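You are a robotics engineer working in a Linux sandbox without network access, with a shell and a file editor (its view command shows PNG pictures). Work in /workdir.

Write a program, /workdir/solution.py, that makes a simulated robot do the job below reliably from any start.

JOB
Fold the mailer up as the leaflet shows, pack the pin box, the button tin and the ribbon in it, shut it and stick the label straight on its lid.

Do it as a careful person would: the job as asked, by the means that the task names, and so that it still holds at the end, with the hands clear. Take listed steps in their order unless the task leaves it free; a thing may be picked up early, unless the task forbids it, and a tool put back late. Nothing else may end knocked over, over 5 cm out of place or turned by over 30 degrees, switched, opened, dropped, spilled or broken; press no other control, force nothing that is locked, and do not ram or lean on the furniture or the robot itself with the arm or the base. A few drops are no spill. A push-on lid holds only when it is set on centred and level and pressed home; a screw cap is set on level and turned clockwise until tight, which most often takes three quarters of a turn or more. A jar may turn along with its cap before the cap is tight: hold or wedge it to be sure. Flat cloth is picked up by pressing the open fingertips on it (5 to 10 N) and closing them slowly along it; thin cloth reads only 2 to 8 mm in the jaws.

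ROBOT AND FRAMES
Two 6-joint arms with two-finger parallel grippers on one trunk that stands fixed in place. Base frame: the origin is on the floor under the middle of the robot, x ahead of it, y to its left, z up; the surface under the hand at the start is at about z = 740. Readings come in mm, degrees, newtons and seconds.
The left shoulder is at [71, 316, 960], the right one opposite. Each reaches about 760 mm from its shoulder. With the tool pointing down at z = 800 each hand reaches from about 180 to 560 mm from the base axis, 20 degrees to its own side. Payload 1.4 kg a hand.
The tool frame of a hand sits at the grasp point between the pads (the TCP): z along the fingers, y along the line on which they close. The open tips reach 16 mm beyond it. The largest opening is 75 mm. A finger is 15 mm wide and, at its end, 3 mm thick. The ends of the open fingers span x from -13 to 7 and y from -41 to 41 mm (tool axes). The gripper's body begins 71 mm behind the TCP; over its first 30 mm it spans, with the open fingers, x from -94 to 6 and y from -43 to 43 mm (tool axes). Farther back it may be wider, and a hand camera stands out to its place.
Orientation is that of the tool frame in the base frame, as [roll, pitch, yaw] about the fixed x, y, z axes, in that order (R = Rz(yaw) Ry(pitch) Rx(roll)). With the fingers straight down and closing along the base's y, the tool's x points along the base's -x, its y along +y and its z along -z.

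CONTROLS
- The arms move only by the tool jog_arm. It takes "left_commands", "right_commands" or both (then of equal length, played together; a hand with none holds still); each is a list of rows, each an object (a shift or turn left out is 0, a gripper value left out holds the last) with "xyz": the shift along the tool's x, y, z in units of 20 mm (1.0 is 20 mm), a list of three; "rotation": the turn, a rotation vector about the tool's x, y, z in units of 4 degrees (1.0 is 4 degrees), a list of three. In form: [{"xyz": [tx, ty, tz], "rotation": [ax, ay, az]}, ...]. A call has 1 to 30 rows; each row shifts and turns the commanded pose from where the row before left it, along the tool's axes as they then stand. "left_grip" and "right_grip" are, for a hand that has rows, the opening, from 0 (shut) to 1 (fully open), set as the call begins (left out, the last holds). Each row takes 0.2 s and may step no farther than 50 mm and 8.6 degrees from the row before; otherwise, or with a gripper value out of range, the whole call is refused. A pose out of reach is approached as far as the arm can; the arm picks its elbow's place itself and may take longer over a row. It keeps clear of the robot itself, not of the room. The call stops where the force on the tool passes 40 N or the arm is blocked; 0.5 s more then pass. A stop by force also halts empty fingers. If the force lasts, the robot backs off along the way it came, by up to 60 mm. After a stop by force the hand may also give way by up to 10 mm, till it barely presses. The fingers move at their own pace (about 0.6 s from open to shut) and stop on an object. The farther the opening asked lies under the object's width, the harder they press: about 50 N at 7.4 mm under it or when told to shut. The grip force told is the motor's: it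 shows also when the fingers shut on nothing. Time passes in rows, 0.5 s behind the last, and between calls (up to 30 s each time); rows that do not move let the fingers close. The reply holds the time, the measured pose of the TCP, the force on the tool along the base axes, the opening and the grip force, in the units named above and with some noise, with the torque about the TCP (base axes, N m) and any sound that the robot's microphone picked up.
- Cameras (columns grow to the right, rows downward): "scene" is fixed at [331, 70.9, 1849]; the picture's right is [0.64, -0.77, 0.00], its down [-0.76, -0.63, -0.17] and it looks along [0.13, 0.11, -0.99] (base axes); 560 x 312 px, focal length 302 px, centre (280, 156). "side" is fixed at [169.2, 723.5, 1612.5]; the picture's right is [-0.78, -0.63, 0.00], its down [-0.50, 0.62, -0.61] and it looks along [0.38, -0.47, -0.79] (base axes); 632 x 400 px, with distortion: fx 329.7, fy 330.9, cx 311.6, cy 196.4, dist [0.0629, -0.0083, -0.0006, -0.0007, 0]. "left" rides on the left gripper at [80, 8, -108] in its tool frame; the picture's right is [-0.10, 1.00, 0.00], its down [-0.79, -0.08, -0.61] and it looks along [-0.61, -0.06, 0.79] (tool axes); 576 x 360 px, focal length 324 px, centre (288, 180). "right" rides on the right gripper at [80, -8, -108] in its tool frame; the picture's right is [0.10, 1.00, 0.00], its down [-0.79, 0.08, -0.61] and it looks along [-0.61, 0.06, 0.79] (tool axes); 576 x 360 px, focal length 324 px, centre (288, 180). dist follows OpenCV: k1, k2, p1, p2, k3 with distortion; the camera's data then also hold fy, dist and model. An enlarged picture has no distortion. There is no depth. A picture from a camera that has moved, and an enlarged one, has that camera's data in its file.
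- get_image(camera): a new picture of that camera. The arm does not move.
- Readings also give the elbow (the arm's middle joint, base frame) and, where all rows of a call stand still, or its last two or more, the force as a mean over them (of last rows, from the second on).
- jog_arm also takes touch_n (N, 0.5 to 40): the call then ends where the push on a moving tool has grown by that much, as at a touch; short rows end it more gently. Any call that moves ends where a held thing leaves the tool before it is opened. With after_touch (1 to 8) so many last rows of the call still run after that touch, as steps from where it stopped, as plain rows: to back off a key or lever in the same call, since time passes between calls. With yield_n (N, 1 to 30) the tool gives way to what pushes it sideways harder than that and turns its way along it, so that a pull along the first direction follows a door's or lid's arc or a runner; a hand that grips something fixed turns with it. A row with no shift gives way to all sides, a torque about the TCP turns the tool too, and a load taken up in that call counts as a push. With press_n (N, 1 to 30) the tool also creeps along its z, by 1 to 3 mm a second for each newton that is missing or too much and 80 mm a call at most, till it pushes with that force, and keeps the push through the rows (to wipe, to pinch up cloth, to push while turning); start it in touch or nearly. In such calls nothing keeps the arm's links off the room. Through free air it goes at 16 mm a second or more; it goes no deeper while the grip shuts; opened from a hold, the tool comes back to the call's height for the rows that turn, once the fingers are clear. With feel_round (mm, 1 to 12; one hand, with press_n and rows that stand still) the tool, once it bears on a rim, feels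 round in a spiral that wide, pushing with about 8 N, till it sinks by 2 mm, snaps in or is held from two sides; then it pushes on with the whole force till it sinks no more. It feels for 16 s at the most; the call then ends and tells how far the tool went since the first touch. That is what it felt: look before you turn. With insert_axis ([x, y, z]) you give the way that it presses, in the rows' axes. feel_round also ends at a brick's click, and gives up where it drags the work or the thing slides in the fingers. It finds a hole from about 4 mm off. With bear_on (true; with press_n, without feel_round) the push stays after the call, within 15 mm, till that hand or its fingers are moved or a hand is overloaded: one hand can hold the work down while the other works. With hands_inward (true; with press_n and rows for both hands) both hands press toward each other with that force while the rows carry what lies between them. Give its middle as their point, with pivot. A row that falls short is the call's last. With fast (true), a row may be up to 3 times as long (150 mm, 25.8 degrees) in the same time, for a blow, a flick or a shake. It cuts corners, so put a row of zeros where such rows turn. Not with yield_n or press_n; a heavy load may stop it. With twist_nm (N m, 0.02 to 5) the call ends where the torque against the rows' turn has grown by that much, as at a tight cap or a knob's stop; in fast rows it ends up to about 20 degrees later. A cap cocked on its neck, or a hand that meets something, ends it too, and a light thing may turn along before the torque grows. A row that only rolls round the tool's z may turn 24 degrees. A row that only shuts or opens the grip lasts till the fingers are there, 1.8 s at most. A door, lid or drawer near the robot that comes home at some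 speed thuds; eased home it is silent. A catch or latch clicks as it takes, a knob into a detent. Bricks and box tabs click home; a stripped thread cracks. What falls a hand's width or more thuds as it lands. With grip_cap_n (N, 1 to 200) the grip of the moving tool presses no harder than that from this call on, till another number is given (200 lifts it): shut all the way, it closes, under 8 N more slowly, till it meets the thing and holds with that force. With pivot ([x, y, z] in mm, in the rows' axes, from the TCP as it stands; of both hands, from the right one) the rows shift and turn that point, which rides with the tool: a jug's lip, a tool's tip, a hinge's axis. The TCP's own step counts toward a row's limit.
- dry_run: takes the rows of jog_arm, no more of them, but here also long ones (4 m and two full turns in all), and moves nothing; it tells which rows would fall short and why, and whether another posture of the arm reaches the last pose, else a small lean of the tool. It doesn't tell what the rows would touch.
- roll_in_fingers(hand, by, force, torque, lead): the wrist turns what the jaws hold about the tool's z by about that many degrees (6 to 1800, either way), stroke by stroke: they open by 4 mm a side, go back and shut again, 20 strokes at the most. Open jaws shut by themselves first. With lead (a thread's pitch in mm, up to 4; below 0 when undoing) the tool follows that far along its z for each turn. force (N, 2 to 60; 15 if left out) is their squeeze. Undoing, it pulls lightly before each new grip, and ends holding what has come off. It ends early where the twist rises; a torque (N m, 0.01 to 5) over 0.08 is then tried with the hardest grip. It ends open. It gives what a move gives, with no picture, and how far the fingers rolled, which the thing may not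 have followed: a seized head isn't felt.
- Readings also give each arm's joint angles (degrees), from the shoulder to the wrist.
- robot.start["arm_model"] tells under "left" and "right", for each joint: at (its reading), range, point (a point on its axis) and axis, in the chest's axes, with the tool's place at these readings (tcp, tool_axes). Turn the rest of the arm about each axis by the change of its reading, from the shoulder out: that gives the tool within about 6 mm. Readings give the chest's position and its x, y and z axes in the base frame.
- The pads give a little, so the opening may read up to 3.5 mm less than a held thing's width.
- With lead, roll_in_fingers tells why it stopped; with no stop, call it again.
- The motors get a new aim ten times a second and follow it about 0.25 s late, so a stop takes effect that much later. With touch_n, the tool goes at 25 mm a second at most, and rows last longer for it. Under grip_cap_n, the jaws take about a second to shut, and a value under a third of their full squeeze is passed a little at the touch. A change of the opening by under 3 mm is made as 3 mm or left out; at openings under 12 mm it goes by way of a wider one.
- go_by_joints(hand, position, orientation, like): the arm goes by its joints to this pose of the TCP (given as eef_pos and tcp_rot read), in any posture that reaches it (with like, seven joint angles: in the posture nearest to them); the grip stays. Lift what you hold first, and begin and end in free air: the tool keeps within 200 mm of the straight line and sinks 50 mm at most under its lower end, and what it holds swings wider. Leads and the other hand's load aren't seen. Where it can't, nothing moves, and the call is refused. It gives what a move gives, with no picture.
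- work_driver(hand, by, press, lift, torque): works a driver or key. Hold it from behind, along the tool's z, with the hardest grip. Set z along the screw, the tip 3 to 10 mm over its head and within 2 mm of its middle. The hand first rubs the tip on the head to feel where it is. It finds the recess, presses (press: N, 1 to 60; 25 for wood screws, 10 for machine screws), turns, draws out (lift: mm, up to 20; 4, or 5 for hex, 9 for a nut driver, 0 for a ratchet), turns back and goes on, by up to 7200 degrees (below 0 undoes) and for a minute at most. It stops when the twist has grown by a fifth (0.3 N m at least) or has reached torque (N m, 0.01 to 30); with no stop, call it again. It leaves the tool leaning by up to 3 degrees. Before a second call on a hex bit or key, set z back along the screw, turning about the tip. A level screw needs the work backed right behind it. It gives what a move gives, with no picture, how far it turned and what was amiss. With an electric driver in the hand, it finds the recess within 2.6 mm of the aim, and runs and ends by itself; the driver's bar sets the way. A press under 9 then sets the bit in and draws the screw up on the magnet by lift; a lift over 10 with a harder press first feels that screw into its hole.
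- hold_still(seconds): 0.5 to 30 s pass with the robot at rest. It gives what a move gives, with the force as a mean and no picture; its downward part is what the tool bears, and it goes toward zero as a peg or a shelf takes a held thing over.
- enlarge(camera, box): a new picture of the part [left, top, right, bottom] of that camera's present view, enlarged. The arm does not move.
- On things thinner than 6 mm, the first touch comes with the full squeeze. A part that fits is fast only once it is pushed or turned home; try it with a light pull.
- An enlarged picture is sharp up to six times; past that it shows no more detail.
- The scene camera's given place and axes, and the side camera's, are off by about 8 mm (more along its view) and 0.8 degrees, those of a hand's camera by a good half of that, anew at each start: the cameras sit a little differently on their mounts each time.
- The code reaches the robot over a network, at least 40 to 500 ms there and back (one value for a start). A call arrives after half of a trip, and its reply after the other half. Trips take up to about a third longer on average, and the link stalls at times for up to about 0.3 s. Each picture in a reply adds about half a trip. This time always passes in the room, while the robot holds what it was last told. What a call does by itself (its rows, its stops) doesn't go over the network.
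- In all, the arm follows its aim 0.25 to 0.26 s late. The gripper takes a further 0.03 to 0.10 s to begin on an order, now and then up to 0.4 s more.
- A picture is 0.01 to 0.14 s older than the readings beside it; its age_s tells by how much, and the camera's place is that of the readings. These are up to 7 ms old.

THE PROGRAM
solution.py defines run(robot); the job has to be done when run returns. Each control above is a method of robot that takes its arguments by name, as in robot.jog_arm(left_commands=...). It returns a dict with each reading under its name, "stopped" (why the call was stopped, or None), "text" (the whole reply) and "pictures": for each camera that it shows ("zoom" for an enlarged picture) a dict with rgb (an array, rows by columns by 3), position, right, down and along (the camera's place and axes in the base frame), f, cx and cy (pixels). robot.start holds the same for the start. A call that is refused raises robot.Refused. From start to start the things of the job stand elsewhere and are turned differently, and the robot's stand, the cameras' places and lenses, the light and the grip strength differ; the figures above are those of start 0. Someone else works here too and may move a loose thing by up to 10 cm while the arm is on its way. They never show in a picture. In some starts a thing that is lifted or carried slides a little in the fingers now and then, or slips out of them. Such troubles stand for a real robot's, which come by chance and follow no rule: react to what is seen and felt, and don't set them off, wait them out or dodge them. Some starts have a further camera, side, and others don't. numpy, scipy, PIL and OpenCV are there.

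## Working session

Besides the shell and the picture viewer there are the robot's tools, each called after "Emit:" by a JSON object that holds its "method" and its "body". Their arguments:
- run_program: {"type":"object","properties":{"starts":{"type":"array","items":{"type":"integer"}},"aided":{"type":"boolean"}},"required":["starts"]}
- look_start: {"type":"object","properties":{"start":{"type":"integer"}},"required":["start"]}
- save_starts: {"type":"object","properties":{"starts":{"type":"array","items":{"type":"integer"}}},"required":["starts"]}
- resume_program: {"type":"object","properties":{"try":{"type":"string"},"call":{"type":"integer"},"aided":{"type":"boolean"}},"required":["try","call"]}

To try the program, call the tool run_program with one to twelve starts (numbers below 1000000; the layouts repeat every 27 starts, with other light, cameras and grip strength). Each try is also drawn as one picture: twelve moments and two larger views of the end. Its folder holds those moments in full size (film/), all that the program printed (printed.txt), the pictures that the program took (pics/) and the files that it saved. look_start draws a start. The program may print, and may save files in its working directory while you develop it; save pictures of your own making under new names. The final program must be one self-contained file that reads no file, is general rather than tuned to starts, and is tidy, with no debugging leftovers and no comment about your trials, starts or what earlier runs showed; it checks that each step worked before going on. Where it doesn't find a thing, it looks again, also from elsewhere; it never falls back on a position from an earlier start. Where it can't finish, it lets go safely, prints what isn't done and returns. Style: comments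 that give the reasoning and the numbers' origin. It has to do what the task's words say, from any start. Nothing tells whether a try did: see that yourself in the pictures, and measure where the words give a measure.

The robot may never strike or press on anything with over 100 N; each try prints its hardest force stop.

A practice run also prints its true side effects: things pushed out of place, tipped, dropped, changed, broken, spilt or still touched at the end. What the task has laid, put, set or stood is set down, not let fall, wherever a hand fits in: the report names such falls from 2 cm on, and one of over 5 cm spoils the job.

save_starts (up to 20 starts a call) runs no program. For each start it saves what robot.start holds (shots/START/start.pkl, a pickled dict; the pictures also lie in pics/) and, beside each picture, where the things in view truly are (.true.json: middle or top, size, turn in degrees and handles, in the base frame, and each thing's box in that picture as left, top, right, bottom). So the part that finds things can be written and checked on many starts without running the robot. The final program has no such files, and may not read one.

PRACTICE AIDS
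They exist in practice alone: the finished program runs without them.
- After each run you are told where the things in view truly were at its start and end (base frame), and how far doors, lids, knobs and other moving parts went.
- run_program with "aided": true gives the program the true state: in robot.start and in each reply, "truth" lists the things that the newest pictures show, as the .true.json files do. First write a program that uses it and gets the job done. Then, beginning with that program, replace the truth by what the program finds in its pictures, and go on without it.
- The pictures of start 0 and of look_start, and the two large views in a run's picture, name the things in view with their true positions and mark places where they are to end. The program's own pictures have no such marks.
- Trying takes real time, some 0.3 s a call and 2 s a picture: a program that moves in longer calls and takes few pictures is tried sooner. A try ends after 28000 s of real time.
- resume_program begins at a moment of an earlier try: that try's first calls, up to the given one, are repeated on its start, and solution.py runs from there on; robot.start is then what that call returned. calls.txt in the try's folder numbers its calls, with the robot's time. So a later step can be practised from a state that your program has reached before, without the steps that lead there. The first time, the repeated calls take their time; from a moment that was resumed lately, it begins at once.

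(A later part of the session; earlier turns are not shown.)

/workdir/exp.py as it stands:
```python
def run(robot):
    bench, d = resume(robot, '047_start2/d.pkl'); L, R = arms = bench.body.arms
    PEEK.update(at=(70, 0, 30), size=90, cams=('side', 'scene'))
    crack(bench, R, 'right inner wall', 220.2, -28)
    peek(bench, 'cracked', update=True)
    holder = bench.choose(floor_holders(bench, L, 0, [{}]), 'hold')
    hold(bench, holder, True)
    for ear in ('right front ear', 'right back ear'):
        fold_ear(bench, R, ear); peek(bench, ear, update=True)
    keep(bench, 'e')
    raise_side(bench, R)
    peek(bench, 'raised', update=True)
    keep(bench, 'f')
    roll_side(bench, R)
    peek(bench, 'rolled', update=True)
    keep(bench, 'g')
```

```bash
cd /workdir && ls && wc -l src/*.py exp.py
```

```text
__pycache__
b.sh
dry.py
emodel.py
ex.py
exp.py
geo.py
lib.py
m1.png
m2.png
mont.py
outl.py
pics
pnp.py
rect.png
rect.py
rect2.py
runs
shots
show_true.py
solution.py
src
start0
stats.py
stiff.py
t.py
t_cal.py
t_fit.py
t_flex.py
t_hand.py
t_lay.py
tips.py
track.py
v.py
  236 src/arm.py
  157 src/base.py
   59 src/box.py
   57 src/cal.py
   81 src/dev.py
  258 src/fold.py
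   96 src/mot0.py
   66 src/old_lift.py
   76 src/plan.py
  187 src/see.py
   59 src/shape.py
  197 src/work.py
   16 exp.py
 1545 total
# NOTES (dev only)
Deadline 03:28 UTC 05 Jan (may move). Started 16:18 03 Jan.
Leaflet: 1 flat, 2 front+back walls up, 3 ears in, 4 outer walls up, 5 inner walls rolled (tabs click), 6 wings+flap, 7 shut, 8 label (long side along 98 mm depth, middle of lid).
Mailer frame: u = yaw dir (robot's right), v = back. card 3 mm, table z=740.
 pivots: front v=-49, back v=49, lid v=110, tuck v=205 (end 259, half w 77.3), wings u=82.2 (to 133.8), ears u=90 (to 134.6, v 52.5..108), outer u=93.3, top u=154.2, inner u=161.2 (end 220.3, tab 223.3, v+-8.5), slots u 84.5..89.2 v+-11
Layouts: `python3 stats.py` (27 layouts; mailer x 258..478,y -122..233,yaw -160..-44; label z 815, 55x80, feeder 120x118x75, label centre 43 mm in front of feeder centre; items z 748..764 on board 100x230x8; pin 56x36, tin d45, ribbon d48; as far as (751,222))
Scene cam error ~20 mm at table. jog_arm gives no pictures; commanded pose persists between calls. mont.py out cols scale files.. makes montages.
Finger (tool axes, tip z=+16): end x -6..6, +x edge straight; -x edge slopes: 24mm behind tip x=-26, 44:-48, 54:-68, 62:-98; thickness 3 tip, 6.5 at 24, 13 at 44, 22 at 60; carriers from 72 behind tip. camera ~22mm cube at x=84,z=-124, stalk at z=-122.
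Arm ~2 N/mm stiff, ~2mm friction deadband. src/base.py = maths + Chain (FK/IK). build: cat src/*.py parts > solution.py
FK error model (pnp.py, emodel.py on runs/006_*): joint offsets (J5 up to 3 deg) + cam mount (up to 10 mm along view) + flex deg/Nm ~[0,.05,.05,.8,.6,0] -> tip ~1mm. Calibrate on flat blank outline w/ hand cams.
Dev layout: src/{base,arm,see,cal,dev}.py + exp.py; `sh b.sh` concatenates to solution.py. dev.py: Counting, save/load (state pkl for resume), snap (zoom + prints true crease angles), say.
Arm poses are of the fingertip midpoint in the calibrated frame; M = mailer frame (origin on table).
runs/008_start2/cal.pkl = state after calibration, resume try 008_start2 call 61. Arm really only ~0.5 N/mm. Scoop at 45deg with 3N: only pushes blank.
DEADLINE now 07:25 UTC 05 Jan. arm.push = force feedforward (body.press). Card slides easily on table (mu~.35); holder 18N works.
Edge lift WORKS: finger inner face at 15deg from vertical, tip on table, push 4N toward hinge, then raise (friction).
Wrist roll: right hand tool x (camera side) can point +u, -v and diagonals between/around, NOT -u or +v; left mirrored. `python3 dry.py` runs solution.py on a kinematic stand-in (reach check).
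```

```bash
cd /workdir && cat src/base.py src/arm.py
```

```text
import itertools
import re

import numpy as np
import cv2
from scipy import ndimage
from scipy.optimize import least_squares
from scipy.spatial.transform import Rotation as Rot

X, Y, Z = np.eye(3)


class Trouble(Exception):
    """A step that could not be done; the text says which."""


# ---------------------------------------------------------------------------------------------- geometry

def vec(*a):
    return np.array(a, float)


def unit(a):
    a = np.asarray(a, float)
    return a / np.linalg.norm(a)


def sin(deg):
    return np.sin(np.radians(deg))


def cos(deg):
    return np.cos(np.radians(deg))


def heading(v):
    return np.degrees(np.arctan2(v[1], v[0]))


def wrap(deg, period=360):
    return (deg + period / 2) % period - period / 2


def turn(axis, deg):
    return cv2.Rodrigues(unit(axis) * np.radians(deg))[0]


def rotvec(R):
    return Rot.from_matrix(R).as_rotvec()


def pose(p, R=np.eye(3)):
    T = np.eye(4)
    T[:3, :3], T[:3, 3] = R, p
    return T


def nudge(x):
    """A small pose change from six numbers: mm and a rotation vector in degrees."""
    return pose(x[:3], cv2.Rodrigues(np.radians(x[3:6]))[0])


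def inv(T):
    return pose(-T[:3, :3].T @ T[:3, 3], T[:3, :3].T)


def apply(T, pts):
    return np.asarray(pts, float) @ T[:3, :3].T + T[:3, 3]


def shifted(T, by):
    return pose(T[:3, 3] + by, T[:3, :3])


def about(point, axis, deg):
    R = turn(axis, deg)
    return pose(point - R @ np.asarray(point, float), R)


def axes(z, x=None, y=None):
    """Tool axes with the fingers along z, and x or y as near as can be to the given one."""
    z = unit(z)
    x = np.cross(y, z) if x is None else np.asarray(x, float)
    x = unit(x - z * (z @ x))
    return np.column_stack([x, np.cross(z, x), z])


def between(A, B, t):
    R = A[:3, :3] @ cv2.Rodrigues(t * rotvec(A[:3, :3].T @ B[:3, :3]))[0]
    return pose(A[:3, 3] + t * (B[:3, 3] - A[:3, 3]), R)


def gap(A, B):
    return np.linalg.norm(A[:3, 3] - B[:3, 3]), np.degrees(np.linalg.norm(rotvec(A[:3, :3].T @ B[:3, :3])))


def cross(a, b):
    """np.cross for rows of three, without its overhead."""
    return a[..., [1, 2, 0]] * b[..., [2, 0, 1]] - a[..., [2, 0, 1]] * b[..., [1, 2, 0]]


class Chain:
    """The arm's six joints, from robot.start["arm_model"] (its third entry is a dummy)."""
    REAL = [0, 1, 3, 4, 5, 6]
    # Rough masses (kg) of upper arm, forearm, the two wrist links and the gripper of an arm this size.
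    MASS = np.triu(np.tile([1.2, 1.0, 0.45, 0.35, 0.6], (6, 1)), -1)

    def __init__(self, model, chest):
        self.q0 = np.array(model['at'])[self.REAL]
        self.axis = np.array([unit(a) for a in np.array(model['axis'])[self.REAL]])
        self.point = np.array(model['point'])[self.REAL] + chest
        self.lo, self.hi = np.array(model['range'])[self.REAL].T
        self.tool = pose(np.array(model['tcp']) + chest, Rot.from_matrix(np.array(model['tool_axes']).T).as_matrix())
        self.K = np.array([[[0, -a[2], a[1]], [a[2], 0, -a[0]], [-a[1], a[0], 0]] for a in self.axis])
        self.KK = self.K @ self.K

    def joints(self, q):
        """Tool pose, and each joint's axis and point, at these angles."""
        a = np.radians(q - self.q0)[:, None, None]
        Rs = np.eye(3) + np.sin(a) * self.K + (1 - np.cos(a)) * self.KK
        R, t, ax, pt = np.eye(3), np.zeros(3), [], []
        for Ri, w, p in zip(Rs, self.axis, self.point):
            ax.append(R @ w)
            pt.append(R @ p + t)
            R = R @ Ri
            t = pt[-1] - R @ p
        return pose(t, R) @ self.tool, np.array(ax), np.array(pt)

    def fk(self, q):
        return self.joints(q)[0]

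    def weight(self, q):
        """Torque of the arm's own weight on each joint (N m)."""
        T, ax, pt = self.joints(q)
        middles = np.vstack([(pt[1:4] + pt[2:5]) / 2, pt[5], apply(T, [-44, 0, -90])])
        lever = self.MASS @ middles - self.MASS.sum(1)[:, None] * pt
        return 9.81e-3 * (cross(lever, -Z) * ax).sum(1)

    def ik(self, T, q, lever=200):
        """Joint angles for T near q, and what is left of the error (mm; a turn counts at this lever)."""
        q, last = np.array(q, float), np.inf
        for i in range(40):
            F, ax, pt = self.joints(q)
            e = np.r_[T[:3, 3] - F[:3, 3], lever * cv2.Rodrigues(T[:3, :3] @ F[:3, :3].T)[0].ravel()]
            left = np.linalg.norm(e)
            if left < 0.05 or (i > 8 and left > 0.995 * last):
                break
            last = left
            J = np.vstack([cross(ax, F[:3, 3] - pt).T, lever * ax.T])
            damp = lever ** 2 / 400 * np.eye(6)
            dq = np.degrees(np.linalg.solve(J.T @ J + damp, J.T @ e))
            pinned = ((q <= self.lo) & (dq < 0)) | ((q >= self.hi) & (dq > 0))
            if pinned.any():
                J[:, pinned] = 0
                dq = np.degrees(np.linalg.solve(J.T @ J + damp, J.T @ e))
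            q = np.clip(q + dq * min(1, 25 / (np.abs(dq).max() + 1e-9)), self.lo, self.hi)
        return q, left


# ---------------------------------------------------------------------------------------------- the arms

TIP = 16.0                                      # the fingertips lie this far beyond the TCP
FLEX = vec(0, 0.05, 0.05, 0.75, 0.55, 0)        # degrees that each joint sags, unseen by its motor, per N m of weight
GIVE = vec(0.06, 0.06, 0.06, 0.42, 0.42, 0.42)  # the same per N m of push, from pressing a fingertip on the table
STICK = vec(0.28, 0.65, 0.45, 0.38, 0.40, 0.45)  # degrees by which friction lets each joint trail its aim
STIFF = vec(80, 80, 80, 10, 10, 10)             # N m per radian between a joint and its aim


class Arm:
    """One arm. Poses are those of the point between the fingertips, where it truly is (see calibrate)."""

    def __init__(self, name, start):
        self.name = name
        self.side = 1 if name == 'right' else -1
        self.chain = Chain(start['arm_model'][name], np.array(start['chest position']))
        self.offset = np.zeros(6)               # error of each motor's zero, degrees
        self.read(start)
        self.mount = inv(self.reading) @ Picture(start['pictures'][name]).T
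        self.grip = 1.0
        self.contact = np.zeros(3)              # where the hand pushes, from between the fingertips in tool axes
        self.resync()

    def read(self, reply):
        n = self.name
        self.reading = pose(reply[n + '_eef_pos'], Rot.from_euler('xyz', reply[n + '_tcp_rot'], degrees=True).as_matrix())
        self.q = self.chain.ik(self.reading, np.array(reply[n + '_joint angles'])[Chain.REAL])[0]
        self.force = np.array(reply.get(n + '_mean force', reply[n + '_force']))
        self.width = reply[n + '_width']

    def resync(self):
        """The robot takes its present pose as its aim at the start and after a stop."""
        self.sent, self.aim_q, self.lead = self.reading.copy(), self.q.copy(), np.zeros(6)
        self.wanted = self.q.copy()
        self.push = np.zeros(3)                 # force that the fingertips are to put on what they touch, N

    def bend(self, q):
        return self.offset + FLEX * self.chain.weight(q)

    def tool(self, q):
        return self.chain.fk(q + self.bend(q))

    def tips(self, q):
        return self.tool(q) @ pose(TIP * Z)

    @property
    def torque(self):
        """What the joints put on the things touched, from how far they trail their aims (N m)."""
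        return STIFF * np.radians(self.wanted - self.q)

    @property
    def felt(self):
        """The force that the fingertip puts on what it touches. The joints with the least friction count most."""
        T, ax, pt = self.chain.joints(self.q)
        doubt = STIFF * np.radians(STICK)
        return np.linalg.lstsq(cross(ax, apply(T, TIP * Z + self.contact) - pt) / 1000 / doubt[:, None], self.torque / doubt, rcond=None)[0]

    @property
    def now(self):
        return self.tips(self.q - GIVE * self.torque)

    @property
    def aim(self):
        return self.tips(self.aim_q)

    def follow(self, T, q, lever=200):
        """Motor angles near q that put the fingertips at T, and the error left."""
        true, left = self.chain.ik(T @ pose(-TIP * Z), q + self.bend(q), lever)
        return true - self.bend(true - self.offset), left

    def solve(self, T):
        """As follow, but from any posture; joints at their very ends count as error."""
        best = None
        for seed in [self.aim_q] + [vec(self.aim_q[0], 30, 85, 35, 90, roll) for roll in (0, 85, -85)]:
            q, left = self.follow(T, seed)
            left += max(0, 1.5 - self.room(q))
            if best is None or left < best[1]:
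                best = q, left
            if left < 0.5:
                break
        return best

    def room(self, q):
        return np.min(np.r_[q - self.chain.lo, self.chain.hi - q])

    def path(self, way, mm, deg):
        """Motor angles, row by row, along straight lines through the poses of way."""
        out, A, q = [], self.aim, self.aim_q
        for B in way:
            d, a = gap(A, B)
            n = max(1, int(np.ceil(max(d / mm, a / deg) - 1e-6)))
            for i in range(n):
                q, left = self.follow(between(A, B, (i + 1) / n), q)
                if left > 6:
                    raise Trouble(f'the {self.name} arm cannot reach {B[:3, 3].round()}')
                out.append(q)
            A = B
        return out

    def row(self, q, fast=False):
        """The jog row toward q. Each joint is aimed ahead by its friction, in the way that it last moved."""
        if len(q) > 6:
            q, self.push = q[:6], q[6:]
        self.lead = np.clip(self.lead + 6 * (q - self.aim_q), -STICK, STICK)
        self.aim_q = q
        return self.send(fast)

    def strained(self, q, push, contact):
        """The angles to aim the soft joints at, so that they stand at q and push with that force."""
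        T, ax, pt = self.chain.joints(q)
        return q + cross(ax, apply(T, TIP * Z + contact) - pt) @ push / 1000 * (np.degrees(1 / STIFF) + GIVE)

    def send(self, fast=False):
        self.wanted = self.strained(self.aim_q, self.push, self.contact)
        T = self.chain.fk(np.clip(self.wanted + self.lead, self.chain.lo + 0.3, self.chain.hi - 0.3))
        d, a = gap(self.sent, T)
        T = between(self.sent, T, min(1, (3 if fast else 1) / max(d / 49.5, a / 8.5, 0.1)))
        D, self.sent = inv(self.sent) @ T, T
        return {'xyz': (D[:3, 3] / 20).tolist(), 'rotation': (np.degrees(rotvec(D[:3, :3])) / 4).tolist()}


class Body:
    """Both arms and the cameras."""

    def __init__(self, robot):
        self.robot = robot
        self.left, self.right = Arm('left', robot.start), Arm('right', robot.start)
        self.arms = (self.left, self.right)
        self.heard = ''

    def other(self, arm):
        return self.left if arm is self.right else self.right

    def take(self, reply):
        for arm in self.arms:
            arm.read(reply)
        self.heard += ''.join(line for line in reply['text'].splitlines() if 'sound' in line.lower())
        return reply

    def play(self, paths, **options):
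        """Run the paths {arm: motor angles} together. Card that springs out of the jaws stops a call; then go on."""
        n, first = max(map(len, paths.values())), 0
        while first < n:
            args, last = dict(options), min(n, first + 30)
            for arm, path in paths.items():
                args[arm.name + '_commands'] = [arm.row(path[min(i, len(path) - 1)], options.get('fast')) for i in range(first, last)]
                args[arm.name + '_grip'] = arm.grip
            reply = self.take(self.robot.jog_arm(**args))
            slipped = re.search(r'row (\d+).*held thing', reply['text'])
            if slipped:
                self.anchor(*self.arms)
                paths = {arm: paths.get(arm, [arm.aim_q]) for arm in self.arms}
                last, n = first + int(slipped.group(1)) - 1, n + 1
            elif reply['stopped'] or 'out of reach' in reply['text']:
                for arm in self.arms if reply['stopped'] else paths:
                    arm.resync()
                raise Trouble('an arm was stopped on its way')
            first = last

    def anchor(self, *arms):
        """After a stop the robot aims at wherever it was just then. Rows are relative, so give it a known aim."""
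        for arm in arms:
            arm.sent = arm.reading
            self.take(self.robot.go_by_joints(hand=arm.name, position=arm.sent[:3, 3].tolist(), like=np.insert(arm.q, 2, 0).tolist(),
                                              orientation=Rot.from_matrix(arm.sent[:3, :3]).as_euler('xyz', degrees=True).tolist()))

    def move(self, arm, *way, mm=25, deg=6, **options):
        return self.play({arm: arm.path(way, mm, deg)}, **options)

    def shift(self, arm, by, **options):
        return self.move(arm, shifted(arm.aim, by), **options)

    def rise(self, arm, height):
        """Straight up to this height over the table; where a joint ends, the wrist leans instead."""
        T, path = arm.aim, [arm.aim_q]
        for z in np.arange(T[2, 3] + 25, TABLE + height + 25, 25):
            path.append(arm.follow(shifted(T, (min(z, TABLE + height) - T[2, 3]) * Z), path[-1], lever=40)[0])
        return len(path) == 1 or self.play({arm: path[1:]})

    def press(self, arm, force, rows=4):
        """Ease the push of the fingertips over to this force (a vector, N)."""
        start, out = arm.push, []
        for t in np.arange(1, rows + 1) / rows:
            arm.push = start + t * (force - start)
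            out.append(arm.send())
        self.take(self.robot.jog_arm(**{arm.name + '_commands': out}))

    def set_grip(self, arm, width, **options):
        arm.grip = float(np.clip(width / 75, 0, 1))
        self.play({arm: [arm.aim_q] * 4}, **options)

    def wait(self, seconds=0.5):
        self.take(self.robot.hold_still(seconds=seconds))

    def settle(self, *arms, within=0.8):
        """In free air: work off what friction has left between the fingertips and their aim."""
        for _ in range(5):
            off = [arm for arm in arms if gap(arm.now, arm.aim)[0] > within]
            if not off:
                return
            for arm in off:
                miss = arm.aim_q - arm.q
                back = (miss * arm.lead < 0) & (np.abs(miss) > 0.07)
                arm.lead = np.clip(np.where(back, 0.8 * STICK * np.sign(miss), arm.lead + miss), -2.5, 2.5)
            self.take(self.robot.jog_arm(**{arm.name + '_commands': [arm.send(), {}] for arm in off}))

    def swing(self, arm, T):
        """Rows to T through free air: the fingertips go straight, and the wrist turns the way its joints allow."""
        q1, left = arm.solve(T)
        if left > 6:
            raise Trouble(f'the {arm.name} arm cannot reach {T[:3, 3].round()}')
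        q0, p0, p1 = arm.aim_q, arm.aim[:3, 3], T[:3, 3]
        n = int(max(np.linalg.norm(p1 - p0) / 32, np.abs(q1 - q0).max() / 5.5, gap(arm.aim, T)[1] / 6)) + 1
        out = []
        for t in np.arange(1, n + 1) / n:
            q = q0 + t * (q1 - q0)
            straight, left = arm.follow(pose(p0 + t * (p1 - p0), arm.tips(q)[:3, :3]), q)
            out.append(straight if left < 30 else q)
        return out + [q1]

    def fly(self, arm, T):
        return self.play({arm: self.swing(arm, T)})

    def look(self, camera, box=None):
        """A new picture; that of a hand camera carries the calibrated place of its camera."""
        arm = {'left': self.left, 'right': self.right}.get(camera)
        if box is None:
            pic = Picture(self.robot.get_image(camera=camera)['pictures'][camera])
        else:
            pic = Picture(self.robot.enlarge(camera=camera, box=[int(round(b)) for b in box])['pictures']['zoom'])
        if arm:
            pic.q = arm.q.copy()
            pic.T = arm.tool(arm.q) @ arm.mount
        return pic
```

```bash
cd /workdir && cat src/shape.py src/box.py src/plan.py src/work.py
```

```text
# ---------------------------------------------------------------------------------------------- room that an arm takes
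# Measured from pictures of one hand taken by the other. Tool axes, from the fingertips, in mm.

FINGER_BACK = vec(0, 24, 44, 55, 68)        # distance behind the tip,
FINGER_HEEL = vec(-6, -26, -48, -62, -94)   # where its sloping edge lies there (the straight one is at x = 6),
FINGER_THICK = vec(3, 6.5, 12, 16, 22)      # and how thick it is
PLATE = np.array([[x, y, z] for x in (-94, -44, 6) for y in (-43, 0, 43) for z in (-87, -104)])
LENS = vec(85, 0, -133)
AXLE = vec(-44, 0, -133)                    # the last joint's axis, where the camera's stalk sits on it
WRIST = vec(-44, 0, -182)


def outside(*beyond):
    """Distance from a solid, given how far points lie beyond each of its faces; below zero inside."""
    b = np.array(beyond)
    return np.sqrt((np.maximum(b, 0) ** 2).sum(0)) + np.minimum(b.max(0), 0)


class Shape:
    """An arm in one posture: wedges for the fingers, a slab for their rails and balls for the rest."""

    def __init__(self, arm, q, width):
        T, _, joint = arm.chain.joints(q + arm.offset)
        self.T, self.width = T @ pose(TIP * Z), width
        lens, axle, wrist = apply(self.T, [LENS - 8 * arm.side * Y, AXLE, WRIST])
        runs = [(lens, lens, 1, 17), (axle, lens, 8, 7), (axle, wrist, 3, 33), (joint[4], 1.35 * joint[4] - 0.35 * wrist, 2, 39),
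                (joint[3], joint[3], 1, 44), (joint[3], joint[2], 7, 36), (joint[2], joint[1], 5, 42)]
        self.balls = np.vstack([np.linspace(a, b, n) for a, b, n, _ in runs])
        self.radii = np.concatenate([np.full(n, r) for _, _, n, r in runs])

    def corners(self):
        fingers = [np.c_[x + 0 * FINGER_BACK, s * (self.width / 2 + FINGER_THICK), -FINGER_BACK] for x in (FINGER_HEEL, 6) for s in (1, -1)]
        return apply(self.T, np.vstack(fingers + [PLATE]))

    def from_fingers(self, pts):
        x, y, z = apply(inv(self.T), pts).T
        y = np.abs(y) - self.width / 2
        return outside(np.maximum(-y, y - np.interp(-z, FINGER_BACK, FINGER_THICK)), np.maximum(z, -87 - z),
                       np.maximum(x - 6, 0.65 * (np.interp(-z, FINGER_BACK, FINGER_HEEL) - x)))

    def from_rest(self, pts):
        x, y, z = apply(inv(self.T), pts).T
        balls = np.sqrt(np.maximum((pts ** 2).sum(1)[:, None] + (self.balls ** 2).sum(1) - 2 * pts @ self.balls.T, 0)) - self.radii
        return np.minimum(outside(np.abs(x + 44) - 50, np.abs(y) - 43, np.abs(z + 95.5) - 8.5), balls.min(1))

    def points(self):
        corners = self.corners()
        return np.vstack([corners, self.balls]), np.r_[np.zeros(len(corners)), self.radii]

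    def from_arm(self, other):
        return min((np.minimum(a.from_fingers(pts), a.from_rest(pts)) - radii).min()
                   for a, (pts, radii) in ((self, other.points()), (other, self.points())))

    def from_trunk(self):
        """The trunk's front and top, as found with dry runs."""
        pts, radii = self.points()
        return (outside(pts[:, 0] - 170, pts[:, 2] - 865) - radii).min()


# ---------------------------------------------------------------------------------------------- the mailer

def rectangle(u0, u1, v0, v1):
    return [(u0, v0), (u1, v0), (u1, v1), (u0, v1)]


class Panel:
    """A stiff piece of the blank. It hangs on its parent by a crease that lies `at` mm along `out`."""

    def __init__(self, parent, out, at, shape):
        self.parent, self.out, self.at = parent, out, at
        self.hinge, self.axis = at * out + CARD / 2 * Z, np.cross(out, Z)
        self.shape = np.c_[shape, np.full(len(shape), CARD / 2)]
        self.length = np.ptp(self.shape @ self.axis)
        rim = [np.linspace(a, b, int(np.linalg.norm(b - a) / 5) + 1, endpoint=False) for a, b in zip(self.shape, np.roll(self.shape, -1, 0))]
        lo, hi = self.shape.min(0), self.shape.max(0)
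        grid = [(u, v, CARD / 2) for u in np.arange(lo[0] + 6, hi[0], 8) for v in np.arange(lo[1] + 6, hi[1], 8)
                if cv2.pointPolygonTest(np.float32(shape), (u, v), True) > 3]
        self.points = np.vstack(rim + [np.reshape(grid, (-1, 3))])


def cut_panels():
    panels = {'floor': Panel(None, Y, 0, rectangle(-93.3, 93.3, -49, 49)),
              'front wall': Panel('floor', -Y, 49, mirrored(FRONT[1:] + [(90.5, -49)])),
              'back wall': Panel('floor', Y, 49, rectangle(-90.5, 90.5, 49, 110.3)),
              'lid': Panel('back wall', Y, 110, rectangle(-82.6, 82.6, 110, 205)),
              'tuck flap': Panel('lid', Y, 205, mirrored(FLAP))}
    for name, s in (('right', 1), ('left', -1)):
        for part, parent, at, shape in (('front ear', 'front wall', 90, np.array(EAR) * [1, -1]), ('back ear', 'back wall', 90, EAR),
                                        ('lid wing', 'lid', 82.2, WING), ('outer wall', 'floor', 93.3, rectangle(93.3, 154.2, -50, 50)),
                                        ('wall top', name + ' outer wall', 154.2, rectangle(154.2, 161.2, -46.2, 46.2)),
                                        ('inner wall', name + ' wall top', 161.2, [(161.2, -46), (220.2, -43.2), (220.2, 43.2), (161.2, 46)])):
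            panels[f'{name} {part}'] = Panel(parent, s * X, at, np.array(shape) * [s, 1])
    return panels


PANELS = cut_panels()


def on_side(name, side):
    return name if side > 0 else ' '.join({'right': 'left', 'left': 'right'}.get(word, word) for word in name.split())


class Mailer:
    """Where the mailer stands (M) and how far each crease is folded, in degrees."""

    def __init__(self, M, angles=None):
        self.M, self.angles = M, dict(dict.fromkeys(PANELS, 0.0), **(angles or {}))
        self.frames = {}
        for name, panel in PANELS.items():
            self.frames[name] = self.frames[panel.parent] @ about(panel.hinge, panel.axis, self.angles[name]) if panel.parent else M

    def folded(self, angles, side=1):
        return Mailer(self.M, {**self.angles, **{on_side(name, side): deg for name, deg in angles.items()}}) if angles else self

    def points(self, names):
        return np.vstack([np.empty((0, 3))] + [apply(self.frames[n], PANELS[n].points) for n in names])


# ---------------------------------------------------------------------------------------------- keeping clear

class Space:
    """What one arm has to keep clear of. Its fingers, but nothing else of it, may meet the panels named in touch."""

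    def __init__(self, things, mailer, touch=(), other=None):
        self.things, self.other = things, other
        # Card that lies flat counts as table.
        self.card, self.touched = (pts[pts[:, 2] > TABLE + 5] for pts in map(mailer.points, (set(PANELS) - set(touch), touch)))

    def margins(self, shape):
        """Room to spare in mm, beyond what the errors of each kind of obstacle call for."""
        pts, radii = shape.points()
        behind = (shape.T[:3, 3] - pts) @ shape.T[:3, 2]
        out = {'trunk': shape.from_trunk() - 3, 'table': (pts[:, 2] - radii - TABLE + np.interp(behind, [0, 70], [12, -3])).min()}
        if self.other:
            out['arm'] = shape.from_arm(self.other) - 8
        if len(self.things):
            out['things'] = min(shape.from_fingers(self.things).min(), shape.from_rest(self.things).min()) - 10
        if len(self.card):
            out['card'] = min(shape.from_fingers(self.card).min() - 1, shape.from_rest(self.card).min() - 4)
        if len(self.touched):
            out['touched'] = shape.from_rest(self.touched).min() - 2
        return out

    def route(self, arm, goal, *widths):
        """Motor angles from the arm's aim to the goal: two random trees are grown till they meet, then cut short."""
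        start, rng = arm.aim_q, np.random.default_rng(0)

        def spare_at(q):
            return min(self.margins(Shape(arm, q, widths[int(sweep(q - start) > sweep(q - goal))])).values())

        ends = [(q, min(spare_at(q), WIDE_BERTH) - 2) for q in (start, goal)]

        def free(a, b):
            n = int(sweep(b - a) / 12) + 1
            for i in rng.permutation(n):
                q = a + (b - a) * (i + 1) / n
                if spare_at(q) < min([WIDE_BERTH] + [spare + 0.08 * sweep(q - end) for end, spare in ends]):
                    return False
            return True

        trees, way = ([[start]], [[goal]]), [start, goal] if free(start, goal) else None
        for attempt in range(1500):
            if way:
                break
            mine, theirs = trees[attempt % 2], trees[1 - attempt % 2]
            # Less of the second and third joints lifts the hand, and above the work there is mostly room.
            wish = start + (goal - start) * rng.uniform() + rng.normal(vec(0, -12, -8, 0, 0, 0), vec(20, 15, 20, 25, 25, 30))
            wish = np.clip(wish, arm.chain.lo + 4, arm.chain.hi - 4)
            branch = min(mine, key=lambda b: sweep(wish - b[-1]))
            q = branch[-1] + (wish - branch[-1]) * min(1, rng.uniform(30, 160) / sweep(wish - branch[-1]))
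            if free(branch[-1], q):
                mine.append(branch + [q])
                link = min(theirs, key=lambda b: sweep(q - b[-1]))
                if free(q, link[-1]):
                    way = (mine[-1] + link[::-1])[::-1 if attempt % 2 else 1]
        if not way:
            raise Trouble(f'the {arm.name} arm finds no clear way')
        rows, i = [], 0
        while i < len(way) - 1:
            j = next(j for j in range(len(way) - 1, i, -1) if j == i + 1 or free(way[i], way[j]))
            n = int(max(sweep(way[j] - way[i]) / 36, np.abs(way[j] - way[i])[[0, 3, 4, 5]].sum() / 9)) + 1
            rows += list(np.linspace(way[i], way[j], n + 1)[1:])
            i = j
        return rows


WIDE_BERTH = 20


def sweep(dq):
    """About how far the hand moves, in mm, when the joints turn by dq."""
    return np.linalg.norm(dq * vec(7, 7, 6, 4.5, 3.3, 2.2))


# ---------------------------------------------------------------------------------------------- strokes
# A stroke is written for the mailer's right side, in its frame, and mirrored for the left. Each comes in several
# variants (mostly ways to lean the hand), and the one is taken that the arm reaches with the most room.

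def lean(toward, tilt, camera):
    """Tool axes: fingers down, the camera's side at one heading, and then the hand leaned toward another."""
    return turn(vec(-sin(toward), cos(toward), 0), tilt) @ axes(-Z, x=vec(cos(camera), sin(camera), 0))


class Key:
    """One moment of a stroke. The inner face of one fingertip (finger: its side of the tool's y) is at point."""

    def __init__(self, point, R, width, finger=0, push=(0, 0, 0), angles=None):
        self.point, self.R, self.width, self.finger, self.push, self.angles = vec(*point), R, width, finger, vec(*push), angles or {}

    def moved(self, by, **changes):
        key = Key(self.point + by, self.R, self.width, self.finger, self.push, self.angles)
        key.__dict__.update(changes)
        return key

    def back(self, mm):
        return self.moved(-mm * self.R[:, 2], push=0 * Z)

    def placed(self, M, side):
        """The pose between the fingertips, the push, and where on the tool that acts."""
        flip, contact = vec(side, 1, 1), self.finger * self.width / 2 * Y
        T = pose(flip * (self.point - self.R @ contact), flip[:, None] * self.R * vec(1, side, 1))
        return M @ T, M[:3, :3] @ (flip * self.push), side * contact


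class Stroke:
    """A variant of a stroke for one arm. make(**how) gives its keys; cost ranks it among the others."""

    def __init__(self, arm, side, make, how, cost, touch):
        self.arm, self.side, self.make, self.how, self.cost, self.touch = arm, side, make, how, cost, [on_side(name, side) for name in touch]
        self.shapes, self.why = None, {}

    @property
    def keys(self):
        return self.make(**self.how)


def variants(arms, make, touch, side=None, **ranges):
    """Strokes for all combinations of the ranges {name: {value: cost}}, the cheapest first."""
    out = [Stroke(arm, side or arm.side, make, dict(zip(ranges, values)), sum(r[v] for r, v in zip(ranges.values(), values)), touch)
           for arm in arms for values in itertools.product(*ranges.values())]
    return sorted(out, key=lambda stroke: stroke.cost)


def around(best, step, below, above, cost=1.0):
    return {best + i * step: cost * abs(i) ** 1.3 for i in range(-below, above + 1)}


def crowding(spare):
    """Cost of having little room: none from 10 mm on, and steep where the model shows a touch."""
    return 0.4 * max(0, 10 - spare) + 2 * max(0, -spare)


class Bench:
    """The robot, the mailer and the things around it."""

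    def __init__(self, body, mailer, things):
        self.body, self.mailer, self.things = body, mailer, things

    def shape(self, arm):
        return Shape(arm, arm.aim_q, 75 * arm.grip)

    def examine(self, stroke, least):
        """Find the stroke's postures and the room that they leave; give up once it is under least."""
        arm, stroke.shapes, stroke.why, q = stroke.arm, [], {}, None
        for key in stroke.keys:
            T, push, contact = key.placed(self.mailer.M, stroke.side)
            q, left = arm.solve(T) if q is None else arm.follow(T, q)
            found = {'reach': 2 * arm.room(q) - 3 - 3 * left}
            if found['reach'] >= least and np.linalg.norm(push) > 2:
                # The robot checks the posture that it is aimed at, which under a push lies far from the true one.
                aimed = arm.strained(q, push, contact)
                stroke.shapes.append(Shape(arm, aimed - arm.offset, key.width))
                found['aim'] = min(stroke.shapes[-1].from_trunk() - 8, 2 * arm.room(aimed))
            if min(found.values()) >= least:
                stroke.shapes.append(Shape(arm, q, key.width))
                found.update(Space(self.things, self.mailer.folded(key.angles, stroke.side), stroke.touch).margins(stroke.shapes[-1]))
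            stroke.why = {name: min(found.get(name, 99), stroke.why.get(name, 99)) for name in {*found, *stroke.why}}
            if min(found.values()) < least:
                break
        return min(stroke.why.values())

    def ranked(self, strokes, beside=(), count=1):
        """The best few of the strokes, with their scores, while the other arm passes through the shapes beside."""
        found = []
        for stroke in strokes:
            limit = found[count - 1][0] if len(found) >= count else 40
            if stroke.cost >= limit:
                break
            least = max(-8, np.interp(limit - stroke.cost, [0, 4, 52], [10, 0, -20]))
            spare = self.examine(stroke, least)
            for other in beside:
                if spare >= least:
                    stroke.why['arm'] = min([shape.from_arm(other) - 8 for shape in stroke.shapes] + [stroke.why.get('arm', 99)])
                    spare = min(spare, stroke.why['arm'])
            if spare >= least:
                found = sorted(found + [(stroke.cost + crowding(spare), stroke)], key=lambda pair: pair[0])
        return found[:count]

    def choose(self, strokes, what, beside=()):
        found = self.ranked(strokes, beside)
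        if not found:
            note('FAILED ' + what, *strokes[:4])
            raise Trouble(f'no hand has room to {what}')
        note(what, found[0][1])
        return found[0][1]

    def choose_pair(self, strokes, helpers, what):
        """A stroke, and one of helpers(stroke) for the other hand."""
        best = None
        for score, stroke in self.ranked(strokes, count=5):
            if best and score >= best[0] - 1:
                break
            for extra, helper in self.ranked(helpers(stroke), stroke.shapes):
                if not best or score + extra < best[0]:
                    best = score + extra, stroke, helper
        if not best:
            note('FAILED ' + what, *strokes[:4])
            raise Trouble(f'the hands have no room to {what}')
        note(what, *best[1:])
        return best[1:]

    def travel(self, arm, T, width):
        """Through free air to T, clear of everything known; the jaws go to width on the way."""
        q, left = arm.solve(T)
        if left > 6:
            raise Trouble(f'the {arm.name} arm cannot reach {T[:3, 3].round()}')
        space = Space(self.things, self.mailer, other=self.shape(self.body.other(arm)))
        rows = space.route(arm, q, 75 * arm.grip, width)
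        if abs(width - 75 * arm.grip) > 1 and len(rows) > 1:
            self.body.play({arm: rows[:len(rows) // 2]})
            rows = rows[len(rows) // 2:]
        arm.grip = width / 75
        self.body.play({arm: rows}, grip_cap_n=200)

    def rest(self, *arms):
        """High and to its own side, where an arm hides little of the table."""
        for arm in arms:
            T = pose(vec(200, -arm.side * 470, 1000), axes(-Z, x=-X))
            if gap(T, arm.aim)[0] > 20:
                self.travel(arm, T, 75 * arm.grip)

    def begin(self, stroke, alone=False):
        """To the stroke's first key. The other arm, if it has nothing to do, makes room."""
        other = self.body.other(stroke.arm)
        if not other.push.any():
            self.rest(other)
        key = stroke.keys[0]
        self.travel(stroke.arm, key.placed(self.mailer.M, stroke.side)[0], key.width)

    def rows(self, stroke, keys, mm, deg):
        arm = stroke.arm
        out, A, q, push = [], arm.aim, arm.aim_q, arm.push
        for key in keys:
            B, next_push, arm.contact = key.placed(self.mailer.M, stroke.side)
            d, a = gap(A, B)
            n = int(max(d / mm, a / deg, np.linalg.norm(next_push - push) / 5) * 0.999) + 1
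            for t in np.arange(1, n + 1) / n:
                q, left = arm.follow(between(A, B, t), q)
                if left > 8:
                    raise Trouble(f'the {arm.name} arm cannot reach {B[:3, 3].round()}')
                out.append(np.r_[q, push + t * (next_push - push)])
            A, push = B, next_push
        return out

    def go(self, stroke, *keys, mm=15, deg=6, squeeze=0, **options):
        """Along straight lines through the keys, with the jaws as the first has them."""
        stroke.arm.grip = max(0, keys[0].width - squeeze) / 75
        self.body.play({stroke.arm: self.rows(stroke, keys, mm, deg)}, **options)

    def urge(self, stroke, *keys, most=14, **options):
        """As go, against card that pushes back: what the push lacked at one key is added at the next."""
        last = keys[0].push
        for key in keys[1:]:
            push = key.push + self.felt(stroke) - last
            self.go(stroke, key.moved(0, push=push * most / max(most, np.linalg.norm(push))), **options)
            last = key.push

    def felt(self, stroke):
        return stroke.arm.felt @ self.mailer.M[:3, :3] * vec(stroke.side, 1, 1)

    def poise(self, stroke, *keys):
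        """As go, but ending in free air and as exactly as the joints allow."""
        self.go(stroke, *keys)
        self.body.settle(stroke.arm)

    def fingertip(self, stroke, finger=0):
        """Where a fingertip is, in the stroke's own frame."""
        p = apply(stroke.arm.now, stroke.side * finger * stroke.arm.width / 2 * Y)
        return apply(inv(self.mailer.M), p) * vec(stroke.side, 1, 1)
```

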